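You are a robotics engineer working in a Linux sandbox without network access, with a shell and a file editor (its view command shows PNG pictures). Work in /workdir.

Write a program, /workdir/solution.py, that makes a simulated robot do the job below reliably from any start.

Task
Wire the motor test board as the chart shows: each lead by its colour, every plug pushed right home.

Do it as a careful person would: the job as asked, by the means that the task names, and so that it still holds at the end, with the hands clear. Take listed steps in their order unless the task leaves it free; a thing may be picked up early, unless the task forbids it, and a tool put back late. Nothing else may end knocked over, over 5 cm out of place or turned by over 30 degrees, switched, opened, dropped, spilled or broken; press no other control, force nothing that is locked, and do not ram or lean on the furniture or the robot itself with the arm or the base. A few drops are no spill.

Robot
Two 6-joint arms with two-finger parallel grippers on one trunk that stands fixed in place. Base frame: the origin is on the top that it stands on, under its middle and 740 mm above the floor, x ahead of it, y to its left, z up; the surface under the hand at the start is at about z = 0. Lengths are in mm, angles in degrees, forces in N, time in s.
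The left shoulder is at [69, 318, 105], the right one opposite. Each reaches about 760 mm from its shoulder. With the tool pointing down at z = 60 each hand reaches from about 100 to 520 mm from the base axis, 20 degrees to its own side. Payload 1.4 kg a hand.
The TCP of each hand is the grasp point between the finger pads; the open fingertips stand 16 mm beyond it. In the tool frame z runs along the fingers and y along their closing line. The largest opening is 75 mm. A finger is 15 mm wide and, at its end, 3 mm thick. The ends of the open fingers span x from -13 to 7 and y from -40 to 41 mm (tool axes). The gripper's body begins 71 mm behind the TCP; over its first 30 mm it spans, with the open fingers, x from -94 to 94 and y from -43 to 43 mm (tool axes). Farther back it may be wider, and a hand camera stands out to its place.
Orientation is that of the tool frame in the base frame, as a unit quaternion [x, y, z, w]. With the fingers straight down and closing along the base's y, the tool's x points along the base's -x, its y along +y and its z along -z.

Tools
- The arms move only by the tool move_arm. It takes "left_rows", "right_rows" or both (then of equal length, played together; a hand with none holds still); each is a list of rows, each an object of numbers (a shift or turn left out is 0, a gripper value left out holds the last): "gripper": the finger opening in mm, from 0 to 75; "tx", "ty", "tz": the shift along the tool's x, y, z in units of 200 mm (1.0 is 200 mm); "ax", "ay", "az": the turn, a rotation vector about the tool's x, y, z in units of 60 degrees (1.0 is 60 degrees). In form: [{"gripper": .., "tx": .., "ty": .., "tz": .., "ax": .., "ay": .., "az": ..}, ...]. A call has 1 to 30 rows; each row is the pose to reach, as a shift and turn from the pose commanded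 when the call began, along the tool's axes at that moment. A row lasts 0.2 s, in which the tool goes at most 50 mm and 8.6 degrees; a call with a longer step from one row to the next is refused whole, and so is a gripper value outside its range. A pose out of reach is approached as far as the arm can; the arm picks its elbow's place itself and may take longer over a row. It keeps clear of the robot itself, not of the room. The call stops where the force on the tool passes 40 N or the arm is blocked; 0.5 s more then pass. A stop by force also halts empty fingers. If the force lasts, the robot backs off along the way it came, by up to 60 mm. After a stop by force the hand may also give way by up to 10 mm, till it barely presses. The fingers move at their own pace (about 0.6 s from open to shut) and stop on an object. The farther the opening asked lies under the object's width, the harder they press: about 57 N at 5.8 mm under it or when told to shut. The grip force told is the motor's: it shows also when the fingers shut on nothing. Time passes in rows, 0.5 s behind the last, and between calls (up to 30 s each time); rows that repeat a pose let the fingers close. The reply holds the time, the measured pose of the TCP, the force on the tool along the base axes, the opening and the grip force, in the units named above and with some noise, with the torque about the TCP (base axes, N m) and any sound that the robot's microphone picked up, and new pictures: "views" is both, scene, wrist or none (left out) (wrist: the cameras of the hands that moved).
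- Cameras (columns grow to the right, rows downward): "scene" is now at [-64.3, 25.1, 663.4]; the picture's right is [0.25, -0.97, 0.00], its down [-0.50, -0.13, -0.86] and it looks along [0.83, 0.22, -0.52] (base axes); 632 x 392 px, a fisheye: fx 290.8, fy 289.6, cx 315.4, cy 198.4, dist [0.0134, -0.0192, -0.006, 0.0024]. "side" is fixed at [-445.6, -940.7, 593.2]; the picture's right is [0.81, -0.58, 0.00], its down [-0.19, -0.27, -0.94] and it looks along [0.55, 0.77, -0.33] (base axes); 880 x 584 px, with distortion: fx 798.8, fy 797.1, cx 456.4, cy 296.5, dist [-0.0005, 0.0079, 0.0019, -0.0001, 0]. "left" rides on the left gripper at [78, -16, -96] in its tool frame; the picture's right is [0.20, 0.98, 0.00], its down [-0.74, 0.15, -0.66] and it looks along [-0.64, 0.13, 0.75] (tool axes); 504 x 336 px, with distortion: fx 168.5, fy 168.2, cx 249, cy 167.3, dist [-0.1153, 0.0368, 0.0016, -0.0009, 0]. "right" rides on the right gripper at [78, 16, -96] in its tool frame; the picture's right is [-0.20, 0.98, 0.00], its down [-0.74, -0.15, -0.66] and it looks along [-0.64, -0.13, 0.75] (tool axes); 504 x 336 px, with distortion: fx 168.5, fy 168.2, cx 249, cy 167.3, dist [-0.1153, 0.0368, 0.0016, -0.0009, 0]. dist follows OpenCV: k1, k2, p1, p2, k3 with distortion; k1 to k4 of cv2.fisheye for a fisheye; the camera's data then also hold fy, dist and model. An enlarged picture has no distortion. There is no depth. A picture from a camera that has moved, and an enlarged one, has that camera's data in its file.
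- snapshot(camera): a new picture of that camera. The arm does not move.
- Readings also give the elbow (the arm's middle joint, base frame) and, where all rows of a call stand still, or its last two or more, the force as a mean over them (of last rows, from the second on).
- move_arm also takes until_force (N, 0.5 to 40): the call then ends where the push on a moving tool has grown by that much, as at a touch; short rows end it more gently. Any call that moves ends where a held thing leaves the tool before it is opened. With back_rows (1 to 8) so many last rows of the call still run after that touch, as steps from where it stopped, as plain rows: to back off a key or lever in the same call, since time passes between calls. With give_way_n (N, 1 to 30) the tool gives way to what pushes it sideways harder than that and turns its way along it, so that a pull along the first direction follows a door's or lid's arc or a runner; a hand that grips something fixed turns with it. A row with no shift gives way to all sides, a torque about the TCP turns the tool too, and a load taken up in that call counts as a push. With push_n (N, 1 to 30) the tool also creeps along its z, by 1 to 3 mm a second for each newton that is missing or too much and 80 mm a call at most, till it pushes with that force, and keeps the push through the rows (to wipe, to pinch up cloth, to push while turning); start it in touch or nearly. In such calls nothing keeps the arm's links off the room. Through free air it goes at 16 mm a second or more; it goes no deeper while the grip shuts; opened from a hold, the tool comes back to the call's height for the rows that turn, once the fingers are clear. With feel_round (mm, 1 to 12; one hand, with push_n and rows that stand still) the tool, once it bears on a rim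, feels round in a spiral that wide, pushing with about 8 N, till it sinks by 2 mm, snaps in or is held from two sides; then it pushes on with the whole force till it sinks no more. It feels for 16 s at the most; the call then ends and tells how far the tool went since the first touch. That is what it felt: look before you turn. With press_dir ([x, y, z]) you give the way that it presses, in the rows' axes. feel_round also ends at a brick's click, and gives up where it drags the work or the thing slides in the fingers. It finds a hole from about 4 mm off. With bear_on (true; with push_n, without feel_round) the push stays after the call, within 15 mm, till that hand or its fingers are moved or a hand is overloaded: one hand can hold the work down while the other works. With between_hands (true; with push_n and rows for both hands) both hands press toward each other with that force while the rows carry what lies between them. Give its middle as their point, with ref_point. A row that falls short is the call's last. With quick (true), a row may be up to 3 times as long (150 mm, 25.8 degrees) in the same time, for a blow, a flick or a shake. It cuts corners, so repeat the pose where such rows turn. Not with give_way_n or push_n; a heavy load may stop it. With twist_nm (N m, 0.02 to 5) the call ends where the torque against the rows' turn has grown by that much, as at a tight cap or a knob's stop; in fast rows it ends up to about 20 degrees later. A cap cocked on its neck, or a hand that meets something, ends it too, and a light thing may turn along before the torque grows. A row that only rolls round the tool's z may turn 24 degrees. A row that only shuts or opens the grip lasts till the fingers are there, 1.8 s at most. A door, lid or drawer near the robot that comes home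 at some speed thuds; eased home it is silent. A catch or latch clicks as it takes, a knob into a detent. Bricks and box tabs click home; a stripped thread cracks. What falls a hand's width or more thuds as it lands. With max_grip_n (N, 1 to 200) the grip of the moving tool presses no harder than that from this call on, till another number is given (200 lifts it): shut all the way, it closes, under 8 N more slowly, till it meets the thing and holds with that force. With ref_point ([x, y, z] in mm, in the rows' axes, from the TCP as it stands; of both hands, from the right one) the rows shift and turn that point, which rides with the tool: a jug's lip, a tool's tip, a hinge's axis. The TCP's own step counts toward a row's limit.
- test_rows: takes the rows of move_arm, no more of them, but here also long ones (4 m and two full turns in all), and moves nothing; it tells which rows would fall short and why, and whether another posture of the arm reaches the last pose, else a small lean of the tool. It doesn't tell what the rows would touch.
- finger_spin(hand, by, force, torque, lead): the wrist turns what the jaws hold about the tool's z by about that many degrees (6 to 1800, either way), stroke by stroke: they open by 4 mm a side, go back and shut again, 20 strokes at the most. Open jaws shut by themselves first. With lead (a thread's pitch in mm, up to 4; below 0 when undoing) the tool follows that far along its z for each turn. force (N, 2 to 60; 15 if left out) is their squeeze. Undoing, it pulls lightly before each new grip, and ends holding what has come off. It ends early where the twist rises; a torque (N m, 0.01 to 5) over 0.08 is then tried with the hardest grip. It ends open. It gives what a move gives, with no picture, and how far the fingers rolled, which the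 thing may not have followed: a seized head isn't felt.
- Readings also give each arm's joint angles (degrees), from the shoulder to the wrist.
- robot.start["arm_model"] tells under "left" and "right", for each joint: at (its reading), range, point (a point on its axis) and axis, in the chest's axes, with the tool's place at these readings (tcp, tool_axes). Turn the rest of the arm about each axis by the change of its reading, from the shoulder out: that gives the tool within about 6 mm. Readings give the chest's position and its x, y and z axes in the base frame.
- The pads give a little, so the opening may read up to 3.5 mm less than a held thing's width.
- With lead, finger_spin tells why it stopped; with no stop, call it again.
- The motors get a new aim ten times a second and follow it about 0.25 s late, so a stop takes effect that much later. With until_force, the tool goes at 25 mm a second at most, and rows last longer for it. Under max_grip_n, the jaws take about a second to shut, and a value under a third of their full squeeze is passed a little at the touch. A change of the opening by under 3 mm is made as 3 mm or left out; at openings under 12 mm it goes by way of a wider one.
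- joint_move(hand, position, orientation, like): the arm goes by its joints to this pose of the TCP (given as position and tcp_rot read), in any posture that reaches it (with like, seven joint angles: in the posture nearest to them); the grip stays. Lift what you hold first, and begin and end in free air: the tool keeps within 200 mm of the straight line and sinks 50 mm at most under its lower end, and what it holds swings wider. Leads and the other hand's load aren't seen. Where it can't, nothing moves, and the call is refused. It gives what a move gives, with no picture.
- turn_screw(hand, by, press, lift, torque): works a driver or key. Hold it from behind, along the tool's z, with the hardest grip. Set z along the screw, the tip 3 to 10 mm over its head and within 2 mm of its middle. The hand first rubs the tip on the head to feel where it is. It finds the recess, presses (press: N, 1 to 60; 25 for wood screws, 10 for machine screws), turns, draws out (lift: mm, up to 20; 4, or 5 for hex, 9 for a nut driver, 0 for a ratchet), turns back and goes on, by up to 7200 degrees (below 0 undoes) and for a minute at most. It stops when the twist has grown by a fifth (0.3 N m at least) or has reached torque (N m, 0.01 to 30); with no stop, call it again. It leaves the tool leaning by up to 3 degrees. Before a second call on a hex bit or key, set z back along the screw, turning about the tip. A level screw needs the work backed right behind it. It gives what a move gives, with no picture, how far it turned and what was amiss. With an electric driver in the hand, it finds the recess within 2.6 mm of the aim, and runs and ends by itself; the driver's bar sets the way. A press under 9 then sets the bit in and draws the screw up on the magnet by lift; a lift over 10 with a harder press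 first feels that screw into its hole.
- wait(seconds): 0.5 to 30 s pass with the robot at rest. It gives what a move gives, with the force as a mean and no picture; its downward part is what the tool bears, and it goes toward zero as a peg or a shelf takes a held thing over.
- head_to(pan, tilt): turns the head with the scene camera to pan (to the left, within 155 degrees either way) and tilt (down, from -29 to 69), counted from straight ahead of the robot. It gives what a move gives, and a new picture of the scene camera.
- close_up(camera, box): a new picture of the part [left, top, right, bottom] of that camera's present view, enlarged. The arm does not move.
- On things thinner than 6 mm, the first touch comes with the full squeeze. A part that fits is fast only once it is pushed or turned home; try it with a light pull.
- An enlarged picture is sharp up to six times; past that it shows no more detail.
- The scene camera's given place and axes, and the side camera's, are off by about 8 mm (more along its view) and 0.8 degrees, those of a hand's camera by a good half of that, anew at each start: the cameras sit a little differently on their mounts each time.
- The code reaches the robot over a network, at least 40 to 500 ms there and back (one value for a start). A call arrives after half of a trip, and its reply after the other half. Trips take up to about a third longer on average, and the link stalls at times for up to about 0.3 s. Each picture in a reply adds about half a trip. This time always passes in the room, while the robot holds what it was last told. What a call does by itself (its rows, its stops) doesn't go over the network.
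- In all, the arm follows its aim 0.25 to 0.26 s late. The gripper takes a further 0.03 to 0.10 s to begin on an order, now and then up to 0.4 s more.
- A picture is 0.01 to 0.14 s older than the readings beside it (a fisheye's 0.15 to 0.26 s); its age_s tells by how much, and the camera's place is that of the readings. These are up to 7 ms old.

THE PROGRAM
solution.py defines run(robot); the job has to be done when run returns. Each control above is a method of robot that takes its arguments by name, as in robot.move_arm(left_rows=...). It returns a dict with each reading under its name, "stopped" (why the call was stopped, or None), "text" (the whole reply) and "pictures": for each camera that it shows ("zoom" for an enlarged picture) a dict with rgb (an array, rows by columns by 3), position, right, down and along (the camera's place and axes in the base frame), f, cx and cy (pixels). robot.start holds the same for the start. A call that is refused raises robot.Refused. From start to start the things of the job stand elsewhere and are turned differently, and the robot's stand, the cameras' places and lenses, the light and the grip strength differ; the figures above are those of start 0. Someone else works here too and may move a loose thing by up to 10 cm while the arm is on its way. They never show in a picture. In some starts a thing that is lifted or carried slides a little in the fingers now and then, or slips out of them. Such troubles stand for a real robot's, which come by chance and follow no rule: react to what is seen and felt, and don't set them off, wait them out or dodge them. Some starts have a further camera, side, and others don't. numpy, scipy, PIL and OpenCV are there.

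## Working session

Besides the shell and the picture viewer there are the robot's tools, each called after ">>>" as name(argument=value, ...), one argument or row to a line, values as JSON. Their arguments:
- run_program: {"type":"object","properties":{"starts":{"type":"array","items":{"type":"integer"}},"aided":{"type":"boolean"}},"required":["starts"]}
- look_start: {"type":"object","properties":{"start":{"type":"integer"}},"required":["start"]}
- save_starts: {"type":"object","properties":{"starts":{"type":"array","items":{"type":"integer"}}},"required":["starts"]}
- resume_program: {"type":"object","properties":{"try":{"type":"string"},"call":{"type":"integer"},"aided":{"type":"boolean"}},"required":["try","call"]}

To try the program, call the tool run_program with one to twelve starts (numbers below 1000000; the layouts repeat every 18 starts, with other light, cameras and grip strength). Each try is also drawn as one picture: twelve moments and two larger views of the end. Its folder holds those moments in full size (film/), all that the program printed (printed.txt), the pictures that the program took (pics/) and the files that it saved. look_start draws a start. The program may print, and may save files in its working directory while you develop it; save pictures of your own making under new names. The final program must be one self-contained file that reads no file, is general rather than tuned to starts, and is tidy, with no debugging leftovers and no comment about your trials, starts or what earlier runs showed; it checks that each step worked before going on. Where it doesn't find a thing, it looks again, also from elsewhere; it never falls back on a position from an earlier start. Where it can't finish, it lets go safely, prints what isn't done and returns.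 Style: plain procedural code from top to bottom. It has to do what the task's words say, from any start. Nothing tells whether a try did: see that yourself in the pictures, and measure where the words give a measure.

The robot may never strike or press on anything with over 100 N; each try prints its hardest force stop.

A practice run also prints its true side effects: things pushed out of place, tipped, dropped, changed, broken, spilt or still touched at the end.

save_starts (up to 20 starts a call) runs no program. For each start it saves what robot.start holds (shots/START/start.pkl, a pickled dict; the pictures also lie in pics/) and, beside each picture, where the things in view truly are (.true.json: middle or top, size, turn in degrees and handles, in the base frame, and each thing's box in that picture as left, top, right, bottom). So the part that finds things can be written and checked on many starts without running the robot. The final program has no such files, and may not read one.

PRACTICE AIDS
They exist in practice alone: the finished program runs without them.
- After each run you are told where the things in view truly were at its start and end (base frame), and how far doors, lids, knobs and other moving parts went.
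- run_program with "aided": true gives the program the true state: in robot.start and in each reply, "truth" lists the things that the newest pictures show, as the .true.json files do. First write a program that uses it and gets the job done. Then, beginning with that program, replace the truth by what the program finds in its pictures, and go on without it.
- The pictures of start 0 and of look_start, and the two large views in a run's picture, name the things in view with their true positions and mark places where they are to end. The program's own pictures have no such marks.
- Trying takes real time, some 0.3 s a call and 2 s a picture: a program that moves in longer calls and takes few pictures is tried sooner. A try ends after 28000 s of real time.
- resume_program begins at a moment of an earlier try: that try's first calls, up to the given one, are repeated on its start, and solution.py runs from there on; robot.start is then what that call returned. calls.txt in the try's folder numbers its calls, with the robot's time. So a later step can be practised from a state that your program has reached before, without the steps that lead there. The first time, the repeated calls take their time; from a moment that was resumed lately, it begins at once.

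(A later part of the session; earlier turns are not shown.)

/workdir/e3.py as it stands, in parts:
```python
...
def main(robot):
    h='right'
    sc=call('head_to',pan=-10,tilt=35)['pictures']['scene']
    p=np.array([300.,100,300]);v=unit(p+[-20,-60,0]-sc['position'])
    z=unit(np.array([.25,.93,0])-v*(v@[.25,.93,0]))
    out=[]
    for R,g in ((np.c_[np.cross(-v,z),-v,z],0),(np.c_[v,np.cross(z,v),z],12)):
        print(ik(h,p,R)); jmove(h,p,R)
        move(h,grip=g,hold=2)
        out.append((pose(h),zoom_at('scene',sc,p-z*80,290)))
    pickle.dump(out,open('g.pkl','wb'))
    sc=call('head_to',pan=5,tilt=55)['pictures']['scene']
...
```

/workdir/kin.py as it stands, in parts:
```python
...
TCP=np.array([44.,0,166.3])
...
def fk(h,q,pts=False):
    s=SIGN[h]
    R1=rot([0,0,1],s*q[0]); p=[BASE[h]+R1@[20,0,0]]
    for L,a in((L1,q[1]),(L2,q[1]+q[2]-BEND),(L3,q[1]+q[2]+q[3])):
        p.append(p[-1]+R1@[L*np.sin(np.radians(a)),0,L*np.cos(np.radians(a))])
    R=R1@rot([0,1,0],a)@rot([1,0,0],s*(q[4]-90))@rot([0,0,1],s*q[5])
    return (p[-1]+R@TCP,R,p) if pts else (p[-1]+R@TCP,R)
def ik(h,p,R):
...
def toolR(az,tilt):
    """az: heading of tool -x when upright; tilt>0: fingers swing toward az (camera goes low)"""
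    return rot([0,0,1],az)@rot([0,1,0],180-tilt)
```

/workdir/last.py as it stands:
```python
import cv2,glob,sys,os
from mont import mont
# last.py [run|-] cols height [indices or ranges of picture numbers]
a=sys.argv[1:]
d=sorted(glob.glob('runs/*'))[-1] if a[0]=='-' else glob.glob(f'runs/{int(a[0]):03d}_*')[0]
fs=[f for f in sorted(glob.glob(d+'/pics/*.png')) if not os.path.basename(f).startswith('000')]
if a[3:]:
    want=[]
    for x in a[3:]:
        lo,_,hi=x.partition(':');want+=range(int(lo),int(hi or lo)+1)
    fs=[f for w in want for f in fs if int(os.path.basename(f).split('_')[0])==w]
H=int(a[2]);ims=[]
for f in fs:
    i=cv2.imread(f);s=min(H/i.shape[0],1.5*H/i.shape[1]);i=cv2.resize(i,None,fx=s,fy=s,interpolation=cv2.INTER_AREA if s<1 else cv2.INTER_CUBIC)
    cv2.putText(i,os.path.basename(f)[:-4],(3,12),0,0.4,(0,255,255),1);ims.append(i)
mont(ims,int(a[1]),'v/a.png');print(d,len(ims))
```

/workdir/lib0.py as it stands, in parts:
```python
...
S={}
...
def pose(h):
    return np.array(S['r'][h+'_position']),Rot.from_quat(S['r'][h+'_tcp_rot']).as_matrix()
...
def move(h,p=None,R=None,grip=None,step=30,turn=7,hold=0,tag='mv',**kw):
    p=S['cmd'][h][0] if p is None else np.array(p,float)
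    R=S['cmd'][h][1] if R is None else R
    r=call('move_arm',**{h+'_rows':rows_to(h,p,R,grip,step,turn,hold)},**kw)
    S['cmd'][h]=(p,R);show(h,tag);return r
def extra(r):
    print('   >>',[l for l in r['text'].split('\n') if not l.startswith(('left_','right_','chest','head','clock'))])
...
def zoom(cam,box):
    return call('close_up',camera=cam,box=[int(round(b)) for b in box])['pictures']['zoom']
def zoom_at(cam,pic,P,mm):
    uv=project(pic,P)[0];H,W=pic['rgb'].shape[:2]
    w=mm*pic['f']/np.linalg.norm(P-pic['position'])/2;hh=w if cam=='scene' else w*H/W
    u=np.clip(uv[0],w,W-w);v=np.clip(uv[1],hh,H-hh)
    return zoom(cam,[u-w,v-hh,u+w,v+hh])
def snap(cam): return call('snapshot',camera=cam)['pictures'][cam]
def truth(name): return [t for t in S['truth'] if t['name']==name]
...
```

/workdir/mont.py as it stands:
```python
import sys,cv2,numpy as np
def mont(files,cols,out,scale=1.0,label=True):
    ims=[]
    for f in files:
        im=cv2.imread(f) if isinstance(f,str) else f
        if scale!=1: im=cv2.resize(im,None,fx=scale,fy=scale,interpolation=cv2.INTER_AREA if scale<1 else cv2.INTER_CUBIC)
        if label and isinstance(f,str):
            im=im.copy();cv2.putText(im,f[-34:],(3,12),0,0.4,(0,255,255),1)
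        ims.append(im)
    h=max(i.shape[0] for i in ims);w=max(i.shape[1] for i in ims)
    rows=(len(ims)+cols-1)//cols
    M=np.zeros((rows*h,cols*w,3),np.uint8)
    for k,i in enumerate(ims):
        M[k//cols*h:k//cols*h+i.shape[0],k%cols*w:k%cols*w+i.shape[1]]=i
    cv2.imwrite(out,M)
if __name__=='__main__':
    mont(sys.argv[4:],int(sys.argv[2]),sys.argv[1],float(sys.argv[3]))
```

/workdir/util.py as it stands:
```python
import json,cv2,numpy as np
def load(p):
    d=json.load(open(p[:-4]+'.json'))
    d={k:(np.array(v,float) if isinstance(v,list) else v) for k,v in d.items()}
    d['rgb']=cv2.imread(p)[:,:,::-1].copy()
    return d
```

View /workdir/v/b.png

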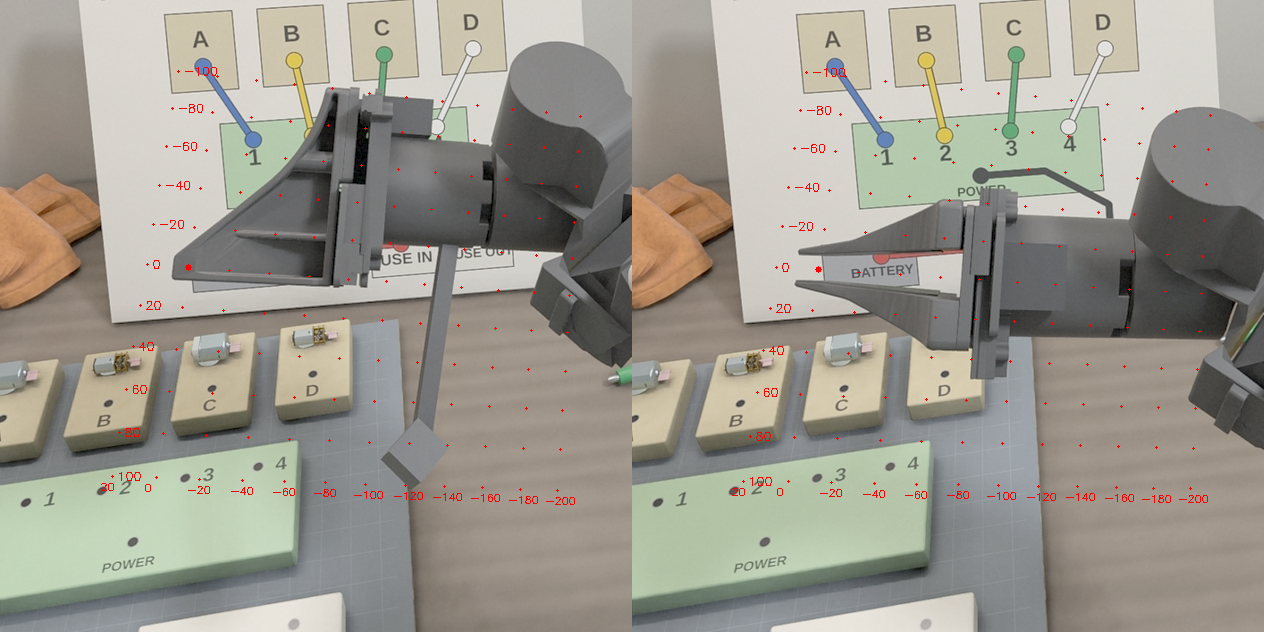

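View /workdir/v/a.png

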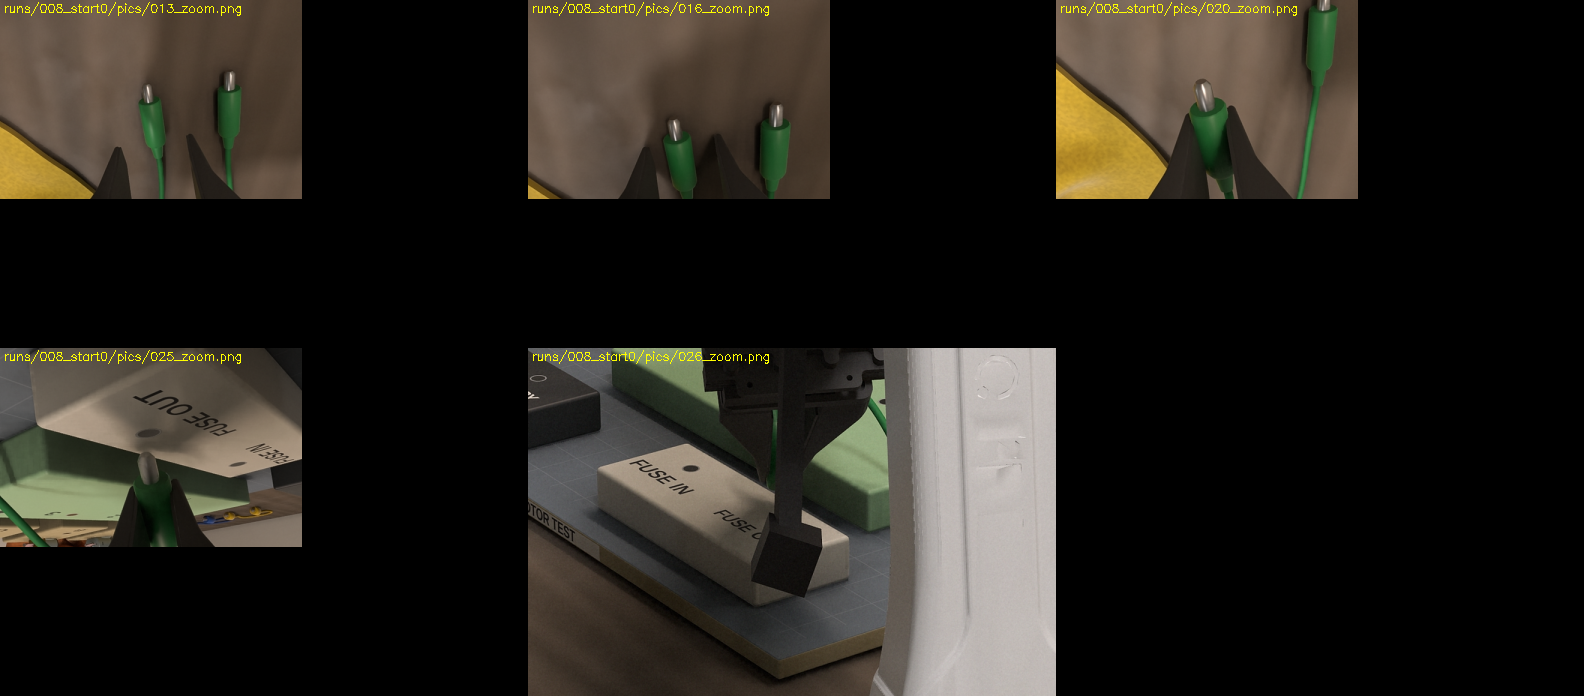

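```bash
cd /workdir; cat >> lib0.py <<'E'
def plug(col,near):
    snap('scene')
    t=min(truth(col+' plug'),key=lambda t:np.linalg.norm(np.array(t['centre'])-near))
    print('   plug',t['centre'],t.get('tilt'),t['foot_top_z']);return np.array(t['centre'])
def rel(h,d,**kw): return move(h,S['cmd'][h][0]+d,**kw)
E
cat > e4.py <<'E'
def main(robot):
    h='right';f=np.array([np.cos(np.radians(66)),np.sin(np.radians(66)),0])
    def look():
        plug('green',pose(h)[0]);zoom(h,[207,100,291,156])
    rel(h,np.array([-5.5,-6,-2]));look()
    R=S['cmd'][h][1];dn=[float(v) for v in R.T@[0,0,-1]]
    r=move(h,hold=9,push_n=8,feel_round=5,press_dir=dn);extra(r);look()
    r=move(h,hold=1,max_grip_n=12);extra(r)
    for k in range(4):
        r=rel(h,-f*6,push_n=4,press_dir=dn,step=2);extra(r);look()
    r=move(h,hold=1,max_grip_n=200,grip=0);extra(r)
    r=move(h,hold=9,push_n=25,press_dir=dn);extra(r);look()
E
cat kin.py lib0.py e4.py > solution.py
sed -i "s/fs=\[f for f in sorted(glob.glob(d+'\/pics\/\*.png'))/fs=[f for f in sorted(glob.glob(d+'\/pics\/*'+os.environ.get('K','zoom')+'.png'))/" last.py
```

```text
(no output)
```

>>> resume_program(
  try="008_start0",
  call=23,
  aided=true,
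)

```text
start 0: the program ran to its end; ended at 43 s after 23 calls; force stops 0; side effects: patch green a is still touched; picture: runs/009_start0/film.png
truly, at the start (base frame, mm): red lead middle [134.0, 759.0, 3.0]; red plug middle [107.0, 679.0, 6.0], turned -5.0 degrees; red plug middle [149.0, 676.0, 6.0], turned 176.0 degrees; black lead middle [316.0, 774.0, 3.0]; black plug middle [285.0, 695.0, 6.0], turned -7.0 degrees; black plug middle [327.0, 690.0, 6.0], turned 174.0 degrees; blue lead middle [493.0, 672.0, 3.0]; blue plug middle [467.0, 592.0, 6.0], turned -4.0 degrees; blue plug middle [509.0, 589.0, 6.0], turned 177.0 degrees; yellow lead middle [424.0, 684.0, 3.0]; yellow plug middle [394.0, 605.0, 6.0], turned -8.0 degrees; yellow plug middle [435.0, 600.0, 6.0], turned 174.0 degrees; green lead middle [449.0, -236.0, 3.0]; green plug middle [414.0, -159.0, 6.0], turned -170.0 degrees; green plug middle [455.0, -152.0, 6.0], turned 10.0 degrees; white lead middle [531.0, -347.0, 3.0]
truly, at the end (base frame, mm): red lead middle [134.0, 759.0, 3.0]; red plug middle [107.0, 679.0, 6.0], turned -5.0 degrees; red plug middle [149.0, 676.0, 6.0], turned 176.0 degrees; black lead middle [316.0, 774.0, 3.0]; black plug middle [285.0, 695.0, 6.0], turned -7.0 degrees; black plug middle [327.0, 690.0, 6.0], turned 174.0 degrees; blue lead middle [493.0, 672.0, 3.0]; blue plug middle [467.0, 592.0, 6.0], turned -4.0 degrees; blue plug middle [509.0, 589.0, 6.0], turned 177.0 degrees; yellow lead middle [424.0, 684.0, 3.0]; yellow plug middle [394.0, 605.0, 6.0], turned -8.0 degrees; yellow plug middle [435.0, 600.0, 6.0], turned 174.0 degrees; green lead middle [344.0, 94.0, 34.0]; green plug middle [269.0, 135.0, 45.0], turned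 28.0 degrees; green plug middle [449.0, 10.0, 8.0], turned 61.0 degrees; white lead middle [531.0, -347.0, 3.0]
mv 1 t25.5 rt1.4 right [254.  103.2  59.1] off [ 4.2  3.3 -1.8] [ 0.1 -0.   0. ] F [2.1, 4.6, 2.2] op 10.5 57.3 None
   plug [258.0, 109.0, 48.0] 44 [27.0, 68.0]
mv 4 t31.4 rt8.7 right [257.2 112.8  56.5] off [ 7.4 12.9 -4.4] [ 3.4 -1.9  0.1] F [-1.4, -3.2, 8.4] op 10.1 57.0 None
   >> ["right joints allow a turn about the tool's z of: [120.0, -120.0]", 'the right tool went since the first touch: [4.2, 9.7, -1.3]']
   plug [262.0, 119.0, 47.0] 46 [26.0, 68.0]
mv 7 t32.7 rt1.9 right [257.9 114.3  55.2] off [ 8.1 14.4 -5.7] [ 3.8 -2.1  0.2] F [-0.4, -2.1, 8.1] op 10.5 13.3 None
   >> ["right joints allow a turn about the tool's z of: [120.0, -120.0]"]
mv 8 t33.9 rt2.1 right [258.2 115.1  54.2] off [10.8 20.7 -6.7] [ 4.9 -2.5  0.3] F [2.5, 1.7, 4.4] op 10.5 13.6 None
   >> ["right joints allow a turn about the tool's z of: [120.0, -120.0]"]
   plug [263.0, 121.0, 45.0] 54 [26.0, 64.0]
mv 11 t35.4 rt1.8 right [258.  115.1  53.4] off [13.1 26.2 -7.5] [ 6.1 -3.1  0.2] F [3.0, 5.0, 4.4] op 10.5 13.4 None
   >> ["right joints allow a turn about the tool's z of: [120.0, -120.0]"]
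   plug [263.0, 122.0, 45.0] 55 [26.0, 64.0]
mv 14 t36.9 rt2.4 right [257.7 114.8  52.9] off [15.2 31.3 -8. ] [ 7.6 -3.8  0.2] F [2.6, 5.1, 4.5] op 10.5 13.1 None
   >> ["right joints allow a turn about the tool's z of: [120.0, -120.0]"]
   plug [263.0, 121.0, 45.0] 55 [26.0, 64.0]
mv 17 t38.5 rt2.3 right [257.6 114.5  53. ] off [17.6 36.5 -7.9] [ 9.  -4.4  0.2] F [4.6, 8.4, 4.4] op 10.5 13.7 None
   >> ["right joints allow a turn about the tool's z of: [120.0, -120.0]"]
   plug [262.0, 121.0, 45.0] 54 [26.0, 65.0]
mv 20 t39.8 rt1.8 right [257.6 114.4  52.8] off [17.6 36.4 -8.1] [ 9.  -4.4  0.2] F [3.0, 5.5, 4.5] op 10.1 57.1 None
   >> ["right joints allow a turn about the tool's z of: [120.0, -120.0]"]
mv 21 t42.4 rt5.5 right [263.2 128.6  48.9] off [ 23.2  50.6 -12. ] [14.7 -7.2  0.3] F [-2.8, -7.8, 19.7] op 10.1 56.7 None
   >> ["right joints allow a turn about the tool's z of: [120.0, -120.0]"]
   plug [269.0, 135.0, 45.0] 54 [25.0, 64.0]
```

```bash
cd /workdir; python3 last.py - 4 260
```

```text
runs/009_start0 8
```

View /workdir/v/a.png

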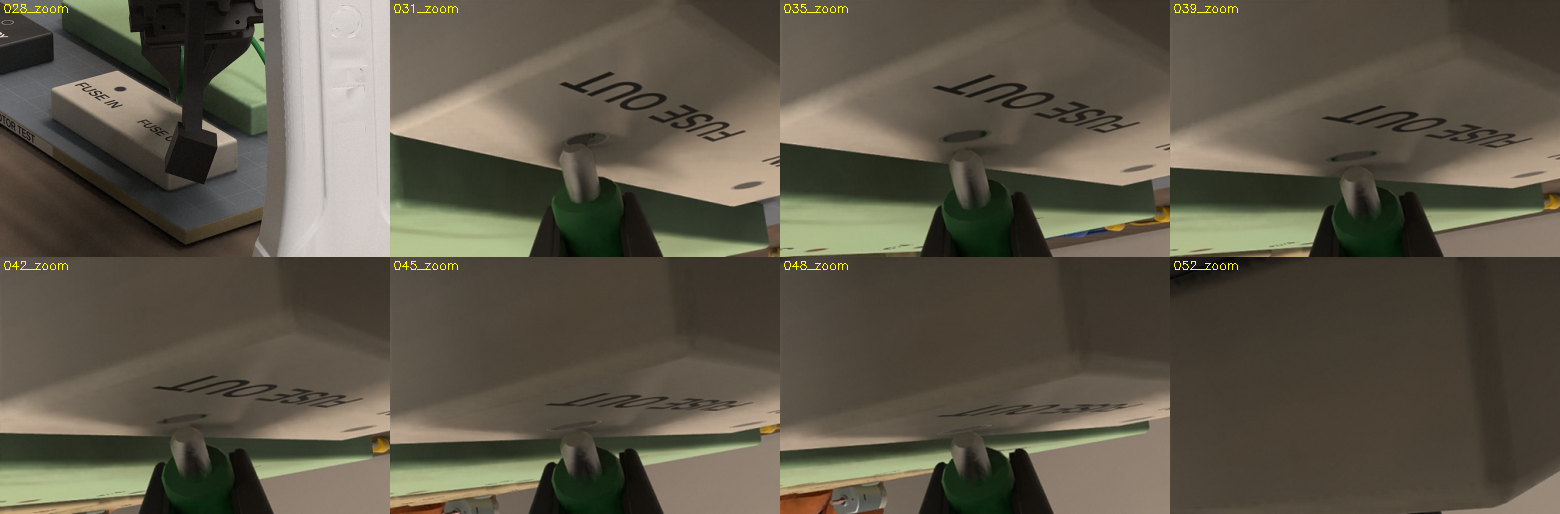

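```bash
cd /workdir; cat > t.py <<'E'
from util import *
import pickle
from mont import mont
from scipy.spatial.transform import Rotation as Rot
F,x,X=pickle.load(open('ba.pkl','rb'))
i=6;p=load(f'runs/{F[i]}_zoom.png');d=x[38+6*i:44+6*i]
A=np.array([p['right'],p['down'],p['along']])@Rot.from_rotvec(np.radians(d[3:])).as_matrix().T
ims=[]
for z in (0,-20):
    gx,gy=np.mgrid[200:-150:-.4,200:-200:-.4]
    P=np.stack([gx,gy,gx*0+z],-1)@Rot.from_euler('z',.13,degrees=True).as_matrix().T+X[8]
    c=(P-p['position']-d[:3])@A.T
    im=cv2.remap(p['rgb'][:,:,::-1].copy(),(c[...,0]/c[...,2]*p['f']+p['cx']).astype('f'),(c[...,1]/c[...,2]*p['f']+p['cy']).astype('f'),cv2.INTER_CUBIC)
    g=im.astype(float)
    def edges(v,t0):
        e=np.abs(np.gradient(v,axis=0)).sum(1);return [round(t0-.4*k,1) for k in range(3,len(e)-3) if e[k]==e[k-3:k+4].max() and e[k]>9]
    for y in ((100,60,-20,-80) if z==0 else (160,)): print(z,'y',y,edges(g[:,int((200-y)/.4)-2:int((200-y)/.4)+3].mean(1),200))
    for xx in ((125,10,-64) if z==0 else (-40,)): print(z,'x',xx,edges(g[int((200-xx)/.4)-2:int((200-xx)/.4)+3].mean(0),200))
    for k in range(-200,201,20):
        cv2.putText(im,str(k),(0,int((200-k)/.4)+4),0,.35,(0,255,255));cv2.putText(im,str(k),(int((200-k)/.4)-10,870),0,.35,(0,255,255))
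        for j in range(-200,201,20): cv2.circle(im,(int((200-k)/.4),int((200-j)/.4)),1,(0,0,255),-1)
    ims.append(im)
cv2.imwrite('v/a.png',ims[0])
from kin import *
np.set_printoptions(precision=2,suppress=True,linewidth=200)
L=pickle.load(open('runs/009_start0/log.pkl','rb'))
for l in L:
    if 'right_position' in l[2]: print(l[0],l[2]['right_joint angles'],l[2]['right_ft_force'],l[2]['right_ft_torque'])
E
python3 t.py
```

```text
0 y 100 [165.6, 157.6, 154.4, 148.8, 141.6, 90.8, 71.6, 58.4, -24.4, -34.0, -57.2, -84.0, -89.6, -102.8, -112.8, -121.6, -131.2, -134.8, -140.0]
0 y 60 [165.6, 90.8, 76.4, 58.4, 46.8, 44.8, 38.4, 36.8, -24.4, -35.2, -42.8, -57.6, -103.6, -112.8, -120.8, -131.2, -134.4, -140.4]
0 y -20 [190.0, 187.6, 184.8, 170.0, 156.4, 152.8, 141.6, 90.8, 75.6, 72.4, 58.4, -24.8, -42.8, -56.8, -83.2, -86.8, -90.4, -104.4, -110.8, -112.4, -130.8, -134.8, -140.0]
0 y -80 [186.0, 181.2, 157.6, 81.2, 58.4, 44.4, 39.2, -24.4, -36.0, -42.8, -56.8, -104.4, -112.8, -121.2, -131.2, -134.4, -140.0]
0 x 125 [167.2, 147.2, 140.4, 85.2, 64.8, 9.6, -10.8, -66.0, -69.2, -86.4, -142.0, -160.0, -180.0]
0 x 10 [167.2, 147.6, 128.4, 109.2, 103.6, -104.8, -107.2, -122.8, -140.8, -161.2, -180.0]
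0 x -64 [167.2, 147.6, 138.8, 60.8, 55.6, 52.4, 32.0, 12.8, -6.4, -13.6, -137.2, -140.8, -160.0, -180.0]
-20 y 160 [176.0, 117.6, -23.2, -43.2, -102.8, -122.0, -125.6, -128.4, -131.2]
-20 x -40 [179.2, 160.0, 138.8, 98.8, 20.4, -0.8, -19.6, -59.6, -79.6, -99.6, -119.6, -159.6, -179.6]
move_arm [64.6, 12.4, 0.0, 115.8, 6.2, 91.1, 1.1] [2.1, 4.6, 2.2] [-0.14, 0.11, -0.01]
move_arm [64.8, 13.1, 0.0, 118.0, -0.4, 91.3, 1.1] [-1.4, -3.2, 8.4] [-0.25, 0.11, -0.06]
move_arm [64.8, 13.4, 0.0, 118.2, -1.4, 91.2, 1.0] [-0.4, -2.1, 8.1] [-0.23, 0.02, -0.1]
move_arm [64.9, 13.3, 0.0, 119.4, -3.5, 91.3, 1.0] [2.5, 1.7, 4.4] [-0.15, 0.06, -0.01]
move_arm [64.8, 12.9, 0.0, 121.0, -6.0, 91.2, 1.0] [3.0, 5.0, 4.4] [-0.2, 0.1, -0.04]
move_arm [64.9, 12.4, 0.0, 123.1, -9.4, 91.2, 1.0] [2.6, 5.1, 4.5] [-0.11, 0.09, -0.03]
move_arm [64.9, 12.0, 0.0, 124.8, -12.2, 91.3, 1.0] [4.6, 8.4, 4.4] [-0.12, 0.07, -0.03]
move_arm [64.9, 12.0, 0.0, 124.8, -12.2, 91.3, 1.0] [3.0, 5.5, 4.5] [-0.01, 0.04, 0.0]
move_arm [65.0, 14.8, 0.0, 128.0, -24.5, 91.3, 0.9] [-2.8, -7.8, 19.7] [-0.38, 0.21, -0.01]
```

View /workdir/v/a.png

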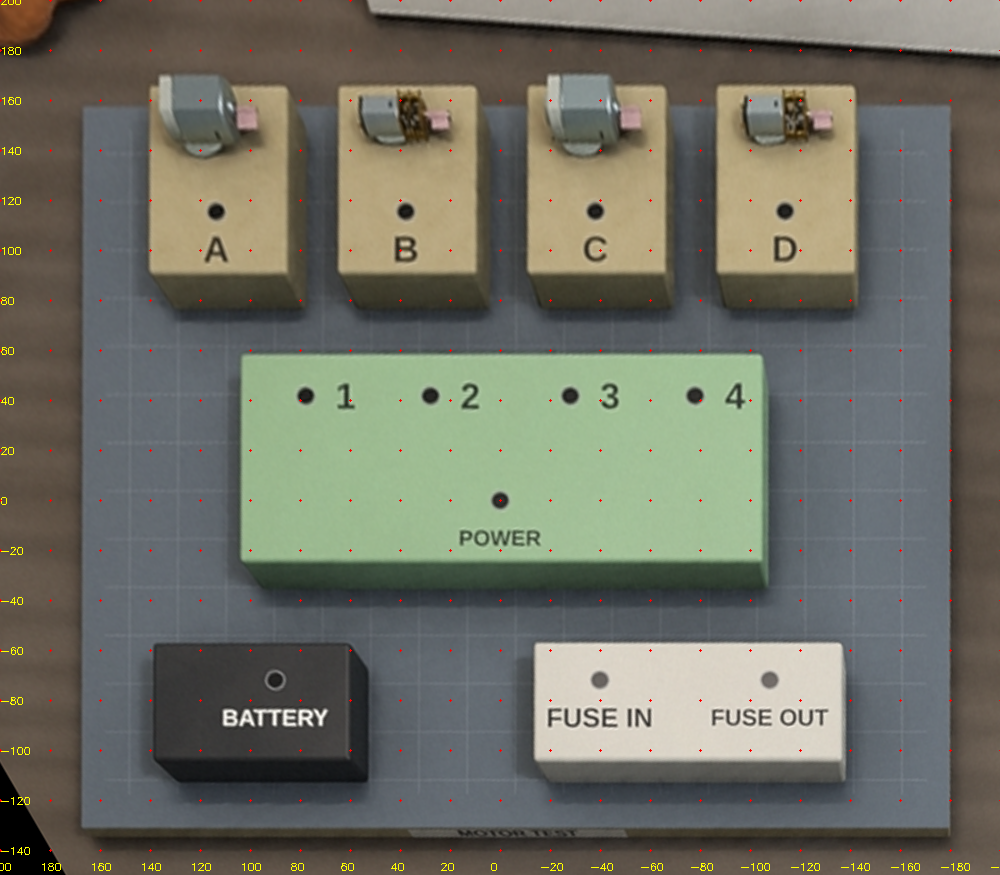

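```bash
cd /workdir
cat >> kin.py <<'E'
def jac(h,q):
    p,R=fk(h,q);J=np.zeros((6,6))
    for i in range(6):
        p2,R2=fk(h,q+np.eye(6)[i]*.01)
        J[:,i]=np.r_[(p2-p)/1000,Rot.from_matrix(R2@R.T).as_rotvec()]/np.radians(.01)
    return J
E
cat > t.py <<'E'
from kin import *
import pickle
np.set_printoptions(precision=2,suppress=True,linewidth=200)
for run in ('005','008','003','006'):
  L=pickle.load(open(f'runs/{run}_start0/log.pkl','rb'))
  cmd={};D={'left':[],'right':[]}
  for n,kw,r,t in L:
    if n=='joint_move': h=kw['hand'];cmd[h]=(np.array(kw['position']),Rot.from_quat(kw['orientation']).as_matrix())
    elif n=='move_arm':
        h='left' if 'left_rows' in kw else 'right';w=kw[h+'_rows'][-1];p,R=cmd[h]
        if 'until_force' in kw: break
        cmd[h]=(p+R@[w['tx'],w['ty'],w['tz']]*200,R@Rot.from_rotvec(np.radians([w['ax'],w['ay'],w['az']])*60).as_matrix())
    else: continue
    q=np.delete(r[h+'_joint angles'],2);qc=ik(h,*cmd[h])
    D[h].append((np.radians(qc-q),-jac(h,q).T@np.r_[r[h+'_ft_force'],r[h+'_ft_torque']]))
  for h in D:
    if len(D[h])<5: continue
    d=np.array(D[h]);print(run,h,len(d))
    for i in range(6):
        k,b=np.polyfit(d[:,0,i],d[:,1,i],1);print('  j',i+1,'K %.1f b %.2f res %.3f  dq range'%(k,b,np.std(d[:,1,i]-k*d[:,0,i])),np.degrees([d[:,0,i].min(),d[:,0,i].max()]))
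E
python3 t.py
```

```text
005 left 40
  j 1 K 16.1 b -0.07 res 0.151  dq range [-0.35  0.41]
  j 2 K -27.0 b -0.35 res 0.438  dq range [-1.08  0.53]
  j 3 K 121.7 b -0.38 res 0.747  dq range [-0.73  0.82]
  j 4 K -46.1 b -0.31 res 0.742  dq range [-0.93  0.74]
  j 5 K 15.7 b -0.02 res 0.093  dq range [-0.45  0.63]
  j 6 K 11.4 b 0.01 res 0.057  dq range [-0.44  0.43]
005 right 5
  j 1 K -132.6 b 0.18 res 0.092  dq range [-0.08 -0.08]
  j 2 K -762.5 b 6.16 res 0.354  dq range [0.51 0.61]
  j 3 K 1156.8 b 4.53 res 0.721  dq range [-0.4 -0.3]
  j 4 K 647.2 b -1.18 res 0.515  dq range [-0.11 -0.01]
  j 5 K 112.8 b 0.01 res 0.097  dq range [0.  0.1]
  j 6 K 25.4 b -0.12 res 0.142  dq range [-0.28 -0.28]
008 right 7
  j 1 K 50.8 b 0.34 res 0.298  dq range [-0.25  0.37]
  j 2 K 17.6 b -0.19 res 0.818  dq range [-0.95  0.78]
  j 3 K 122.5 b -0.29 res 1.012  dq range [-0.65  0.69]
  j 4 K -66.4 b 0.11 res 0.707  dq range [-0.5   0.84]
  j 5 K 29.3 b -0.45 res 0.274  dq range [-0.79  0.97]
  j 6 K -7.6 b -0.01 res 0.137  dq range [-0.59  0.29]
006 right 5
  j 1 K -52.6 b -0.55 res 0.145  dq range [-0.26  0.02]
  j 2 K 75.8 b 0.12 res 0.532  dq range [-0.85  0.58]
  j 3 K -58.8 b 1.14 res 0.232  dq range [0.3 0.8]
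  j 4 K 51.6 b 0.55 res 0.078  dq range [-0.85 -0.21]
  j 5 K 17.9 b 0.22 res 0.046  dq range [-0.65  0.52]
  j 6 K 6.4 b -0.07 res 0.043  dq range [-0.45  0.25]/workdir/t.py:20: RankWarning: Polyfit may be poorly conditioned
  k,b=np.polyfit(d[:,0,i],d[:,1,i],1);print('  j',i+1,'K %.1f b %.2f res %.3f  dq range'%(k,b,np.std(d[:,1,i]-k*d[:,0,i])),np.degrees([d[:,0,i].min(),d[:,0,i].max()]))
/workdir/t.py:20: RankWarning: Polyfit may be poorly conditioned
  k,b=np.polyfit(d[:,0,i],d[:,1,i],1);print('  j',i+1,'K %.1f b %.2f res %.3f  dq range'%(k,b,np.std(d[:,1,i]-k*d[:,0,i])),np.degrees([d[:,0,i].min(),d[:,0,i].max()]))
```

```bash
cd /workdir; cat > e4.py <<'E'
def main(robot):
    h='right';R=toolR(64,45);S['cmd'][h]=(np.array([248.5,96.5,45])-R[:,0]*22,R)
    side=snap('side')
    G=np.array([0,0,9.5])
    def look(z=True):
        c=plug('green',pose(h)[0])
        if z: zoom(h,[207,90,291,146])
        return c
    def to(c,t,**kw):
        R=toolR(0,t);return move(h,np.array(c)-R@G,R,**kw)
    rel(h,np.array([0,0,25]))
    to([287,85,70],45)
    to([287,85,38],45,step=10,max_grip_n=5);look()
    zoom_at('side',side,np.array([264,85,40]),150)
    for c,t in (([279,85,38],45),([274,85,42],45),([269,85,48],45),([264,85,51],45),([261,85,53],35),([261,85,53],25),([261,85,53],12)):
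        to(c,t,step=3,turn=3);look()
    zoom_at('side',side,np.array([264,85,40]),150)
    to([270,85,53],12,max_grip_n=200,grip=0);look(0)
    to([270,85,75],12);look(0)
    R=toolR(64,12);move(h,np.array([248.5,96.5,66])-R@G,R);look()
    zoom_at('side',side,np.array([264,85,40]),200)
    print(S['cmd'][h][0].tolist())
E
cat kin.py lib0.py e4.py > solution.py
```

```text
(no output)
```

>>> resume_program(
  try="008_start0",
  call=23,
  aided=true,
)

```text
start 0: the program ran to its end; ended at 47 s after 37 calls; force stops 0; side effects: patch green a is still touched; patch green is still touched; patch green a does not stay where it was left; picture: runs/010_start0/film.png
truly, at the start (base frame, mm): red lead middle [134.0, 759.0, 3.0]; red plug middle [107.0, 679.0, 6.0], turned -5.0 degrees; red plug middle [149.0, 676.0, 6.0], turned 176.0 degrees; black lead middle [316.0, 774.0, 3.0]; black plug middle [285.0, 695.0, 6.0], turned -7.0 degrees; black plug middle [327.0, 690.0, 6.0], turned 174.0 degrees; blue lead middle [493.0, 672.0, 3.0]; blue plug middle [467.0, 592.0, 6.0], turned -4.0 degrees; blue plug middle [509.0, 589.0, 6.0], turned 177.0 degrees; yellow lead middle [424.0, 684.0, 3.0]; yellow plug middle [394.0, 605.0, 6.0], turned -8.0 degrees; yellow plug middle [435.0, 600.0, 6.0], turned 174.0 degrees; green lead middle [449.0, -236.0, 3.0]; green plug middle [414.0, -159.0, 6.0], turned -170.0 degrees; green plug middle [455.0, -152.0, 6.0], turned 10.0 degrees; white lead middle [531.0, -347.0, 3.0]
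truly, at the end (base frame, mm): red lead middle [134.0, 759.0, 3.0]; red plug middle [107.0, 679.0, 6.0], turned -5.0 degrees; red plug middle [149.0, 676.0, 6.0], turned 176.0 degrees; black lead middle [316.0, 774.0, 3.0]; black plug middle [285.0, 695.0, 6.0], turned -7.0 degrees; black plug middle [327.0, 690.0, 6.0], turned 174.0 degrees; blue lead middle [493.0, 672.0, 3.0]; blue plug middle [467.0, 592.0, 6.0], turned -4.0 degrees; blue plug middle [509.0, 589.0, 6.0], turned 177.0 degrees; yellow lead middle [424.0, 684.0, 3.0]; yellow plug middle [394.0, 605.0, 6.0], turned -8.0 degrees; yellow plug middle [435.0, 600.0, 6.0], turned 174.0 degrees; green lead middle [334.0, 73.0, 41.0]; green plug middle [252.0, 95.0, 53.0], turned 37.0 degrees; green plug middle [448.0, 11.0, 7.0], turned 63.0 degrees; white lead middle [531.0, -347.0, 3.0]
mv 2 t25.7 rt1.5 right [254.5 101.6  68.6] off [ -0.8  -8.9 -17. ] [-1.6  0.6 -0.9] F [-0.9, -0.4, -4.5] op 10.5 57.3 None
mv 3 t28.3 rt4.5 right [278.3  80.9  73.7] off [-2.  -4.1 -3. ] [0.3 0.5 0.1] F [-0.5, -4.1, -1.4] op 10.5 57.3 None
mv 4 t29.7 rt2.4 right [278.3  82.6  45.8] off [-2.  -2.4  1.1] [0.6 0.4 0.3] F [-0.9, -1.2, 2.2] op 11.2 6.5 None
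   plug [285.0, 82.0, 32.0] 46 [12.0, 53.0]
mv 8 t31.3 rt1.8 right [273.5  83.9  44.6] off [ 1.2 -1.1 -0.1] [0.7 0.3 0.3] F [1.5, 0.1, 0.6] op 11.2 6.6 None
   plug [281.0, 82.0, 31.0] 46 [10.0, 51.0]
mv 11 t32.8 rt1.5 right [272.9  83.6  46.5] off [ 5.6 -1.4 -2.2] [ 0.9 -0.8 -0.5] F [2.6, 1.0, -1.1] op 11.2 6.3 None
   plug [281.0, 82.0, 32.0] 44 [12.0, 53.0]
mv 14 t34.4 rt1.5 right [271.7  82.8  48. ] off [ 9.4 -2.2 -6.7] [ 0.9 -1.7 -1.1] F [4.0, -0.4, -2.2] op 11.2 6.7 None
   plug [280.0, 81.0, 34.0] 42 [13.0, 55.0]
mv 17 t35.7 rt1.5 right [269.2  82.8  50.6] off [11.9 -2.2 -7.1] [ 0.9 -2.1 -1.5] F [4.3, -1.0, -3.2] op 11.2 6.6 None
   plug [278.0, 81.0, 36.0] 34 [13.0, 58.0]
mv 20 t37.4 rt2.3 right [264.5  81.5  59.3] off [ 8.9 -3.5 -1.5] [ 0.6 -3.1 -1.2] F [0.0, -6.2, -2.7] op 10.8 4.7 None
   plug [274.0, 80.0, 44.0] 21 [21.0, 68.0]
mv 23 t39.1 rt2.6 right [264.3  81.7  61.5] off [ 7.3 -3.3 -0.1] [ 0.9 -3.  -1. ] F [-2.8, -11.2, -3.6] op 10.8 4.7 None
   plug [274.0, 80.0, 46.0] 21 [22.0, 69.0]
mv 26 t41.0 rt3.1 right [268.9  81.2  61. ] off [ 9.9 -3.8 -1.3] [ 0.1 -3.4 -1. ] F [-4.6, -10.6, -3.6] op 10.8 4.3 None
   plug [277.0, 80.0, 44.0] 31 [21.0, 67.0]
mv 30 t42.8 rt2.4 right [271.5  81.1  61. ] off [ 3.5 -3.9 -1.3] [ 0.2 -2.4 -0.6] F [-2.5, -6.4, -2.0] op 10.1 57.5 None
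   plug [278.0, 81.0, 43.0] 32 [20.0, 66.0]
mv 32 t43.7 rt1.7 right [269.   80.1  82.4] off [ 1.  -4.9 -1.9] [ 0.  -1.3 -0.3] F [-4.7, -10.3, -4.4] op 10.1 57.4 None
   plug [274.0, 81.0, 65.0] 33 [42.0, 88.0]
mv 34 t46.5 rt4.5 right [248.7  89.6  71.7] off [ 1.1 -5.1 -3.6] [-0.3 -0.2 -0.7] F [4.1, 7.9, 2.2] op 10.1 56.9 None
   plug [252.0, 95.0, 53.0] 35 [30.0, 75.0]
[247.63414637982095, 94.72473699630154, 75.29240220697116]
```

```bash
cd /workdir; python3 last.py - 5 240
```

```text
runs/010_start0 13
```

View /workdir/v/a.png

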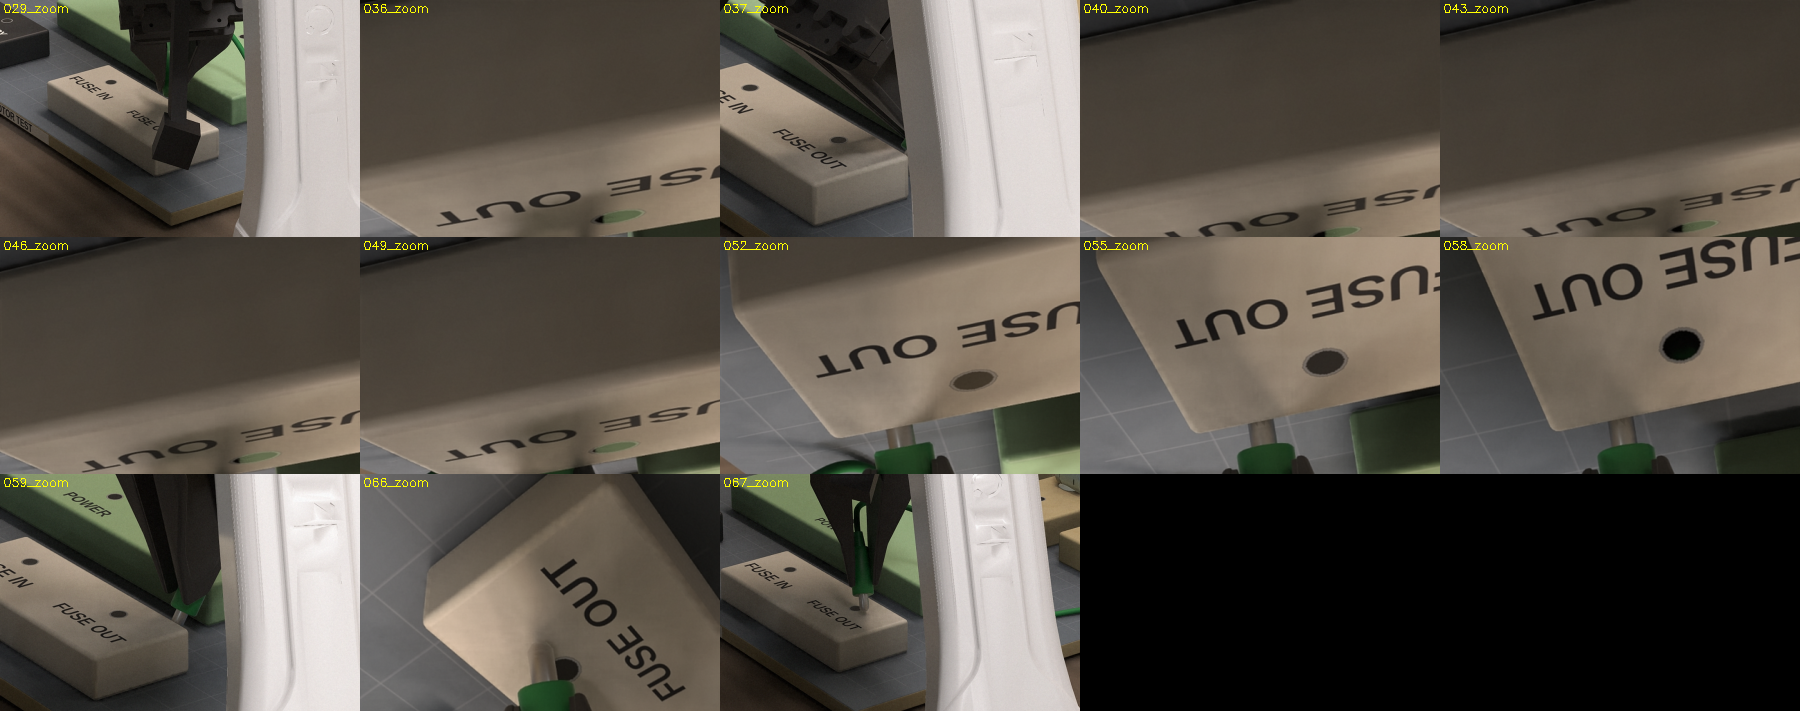

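```bash
cd /workdir; tail -9 runs/010_start0/calls.txt | tr '\n' ';'; cat > e4.py <<'E'
def main(robot):
    h='right';G=np.array([0,0,9.5]);R=toolR(0,12);S['cmd'][h]=(np.array([261,85,53])-R@G,R)
    side=snap('side')
    def look(z=True):
        c=plug('green',pose(h)[0])
        if z: zoom(h,[207,90,291,146])
        return c
    def to(c,t,**kw):
        R=toolR(0,t);return move(h,np.array(c)-R@G,R,**kw)
    for c,t in (([257,85,55],12),([253,85,55],12),([250,85,55],12)):
        to(c,t,step=3,turn=3);look(0)
    to([264,85,53],12,max_grip_n=200,grip=0);look(0)
    to([264,85,80],12);look(0)
    R=toolR(64,12);move(h,np.array([248.5,96.5,69])-R@G,R);look()
    zoom_at('side',side,np.array([255,95,45]),180)
    print(S['cmd'][h][0].tolist())
E
cat kin.py lib0.py e4.py > solution.py
```

```text
52 41.4 s close_up;53 42.8 s move_arm;54 42.9 s snapshot;55 43.7 s move_arm;56 43.8 s snapshot;57 46.5 s move_arm;58 46.6 s snapshot;59 46.7 s close_up;60 46.9 s close_up;
```

>>> resume_program(
  try="010_start0",
  call=52,
  aided=true,
)

```text
start 0: the program ran to its end; ended at 51 s after 15 calls; force stops 0; side effects: patch green a is still touched; patch green is still touched; picture: runs/011_start0/film.png
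truly, at the start (base frame, mm): red lead middle [134.0, 759.0, 3.0]; red plug middle [107.0, 679.0, 6.0], turned -5.0 degrees; red plug middle [149.0, 676.0, 6.0], turned 176.0 degrees; black lead middle [316.0, 774.0, 3.0]; black plug middle [285.0, 695.0, 6.0], turned -7.0 degrees; black plug middle [327.0, 690.0, 6.0], turned 174.0 degrees; blue lead middle [493.0, 672.0, 3.0]; blue plug middle [467.0, 592.0, 6.0], turned -4.0 degrees; blue plug middle [509.0, 589.0, 6.0], turned 177.0 degrees; yellow lead middle [424.0, 684.0, 3.0]; yellow plug middle [394.0, 605.0, 6.0], turned -8.0 degrees; yellow plug middle [435.0, 600.0, 6.0], turned 174.0 degrees; green lead middle [449.0, -236.0, 3.0]; green plug middle [414.0, -159.0, 6.0], turned -170.0 degrees; green plug middle [455.0, -152.0, 6.0], turned 10.0 degrees; white lead middle [531.0, -347.0, 3.0]
truly, at the end (base frame, mm): red lead middle [134.0, 759.0, 3.0]; red plug middle [107.0, 679.0, 6.0], turned -5.0 degrees; red plug middle [149.0, 676.0, 6.0], turned 176.0 degrees; black lead middle [316.0, 774.0, 3.0]; black plug middle [285.0, 695.0, 6.0], turned -7.0 degrees; black plug middle [327.0, 690.0, 6.0], turned 174.0 degrees; blue lead middle [493.0, 672.0, 3.0]; blue plug middle [467.0, 592.0, 6.0], turned -4.0 degrees; blue plug middle [509.0, 589.0, 6.0], turned 177.0 degrees; yellow lead middle [424.0, 684.0, 3.0]; yellow plug middle [394.0, 605.0, 6.0], turned -8.0 degrees; yellow plug middle [435.0, 600.0, 6.0], turned 174.0 degrees; green lead middle [332.0, 73.0, 44.0]; green plug middle [252.0, 96.0, 58.0], turned 38.0 degrees; green plug middle [444.0, 12.0, 7.0], turned 65.0 degrees; white lead middle [531.0, -347.0, 3.0]
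mv 2 t42.6 rt1.9 right [268.4  81.7  61.2] off [13.4 -3.3 -3.1] [ 0.2 -3.5 -1. ] F [0.5, -5.6, -1.6] op 10.8 3.8 None
   plug [277.0, 80.0, 44.0] 31 [21.0, 67.0]
mv 4 t43.8 rt2.1 right [268.2  82.   61.4] off [17.2 -3.  -2.9] [ 0.3 -3.5 -1. ] F [5.1, 3.6, 1.2] op 10.8 4.2 None
   plug [277.0, 81.0, 44.0] 30 [20.0, 67.0]
mv 6 t45.0 rt2.4 right [265.   83.2  60.7] off [17.  -1.8 -3.6] [ 0.3 -3.4 -1. ] F [6.0, 5.2, 2.6] op 10.8 4.3 None
   plug [275.0, 82.0, 42.0] 25 [19.0, 66.0]
mv 8 t46.5 rt2.4 right [267.4  82.1  60. ] off [ 5.4 -2.9 -2.3] [ 0.4 -2.7 -0.5] F [-4.0, -7.0, -1.9] op 10.1 56.9 None
   plug [276.0, 82.0, 42.0] 26 [19.0, 66.0]
mv 10 t47.4 rt1.7 right [263.   81.2  86.7] off [ 1.  -3.8 -2.6] [ 0.  -1.4 -0.3] F [-4.5, -8.9, -3.8] op 10.1 56.9 None
   plug [271.0, 81.0, 69.0] 27 [45.0, 92.0]
mv 12 t50.3 rt4.1 right [248.3  88.5  77.4] off [ 0.7 -6.2 -0.9] [-0.3 -0.6 -0.9] F [-1.9, -4.7, -1.5] op 10.1 56.6 None
   plug [252.0, 96.0, 58.0] 29 [35.0, 82.0]
[247.63414637982095, 94.72473699630154, 78.29240220697116]
```

```bash
cd /workdir; python3 last.py - 3 332
```

```text
runs/011_start0 3
```

View /workdir/v/a.png

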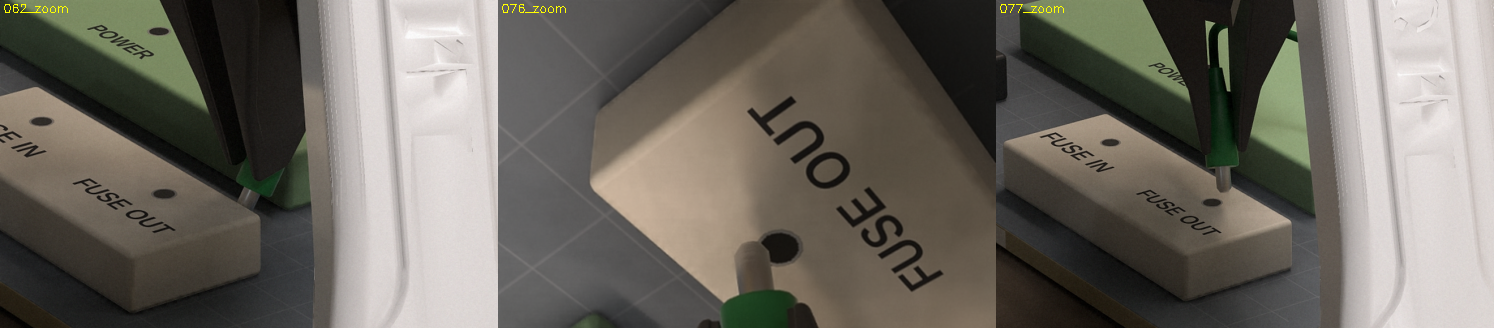

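```bash
cd /workdir; cat > e4.py <<'E'
def main(robot):
    h='right';G=np.array([0,0,9.5]);R=toolR(0,12);S['cmd'][h]=(np.array([261,85,53])-R@G,R)
    side=snap('side')
    def look(z=True):
        c=plug('green',pose(h)[0])
        if z: zoom(h,[207,90,291,146])
        return c
    def to(c,t,**kw):
        R=toolR(0,t);return move(h,np.array(c)-R@G,R,**kw)
    for c,t in (([250,85,57],12),([246,85,58],12),([243,85,59],12),([241,85,59],12)):
        to(c,t,step=3,turn=3);c=look(0)
        if c[0]<=267: break
    move(h,max_grip_n=200,grip=0)
    to([258,85,59],12);look(0)
    to([258,85,80],12);look(0)
    R=toolR(64,12);move(h,np.array([246.5,96.5,72])-R@G,R);c=look()
    zoom_at('side',side,np.array([255,95,45]),180)
    print(S['cmd'][h][0].tolist())
E
cat kin.py lib0.py e4.py > solution.py
```

```text
(no output)
```

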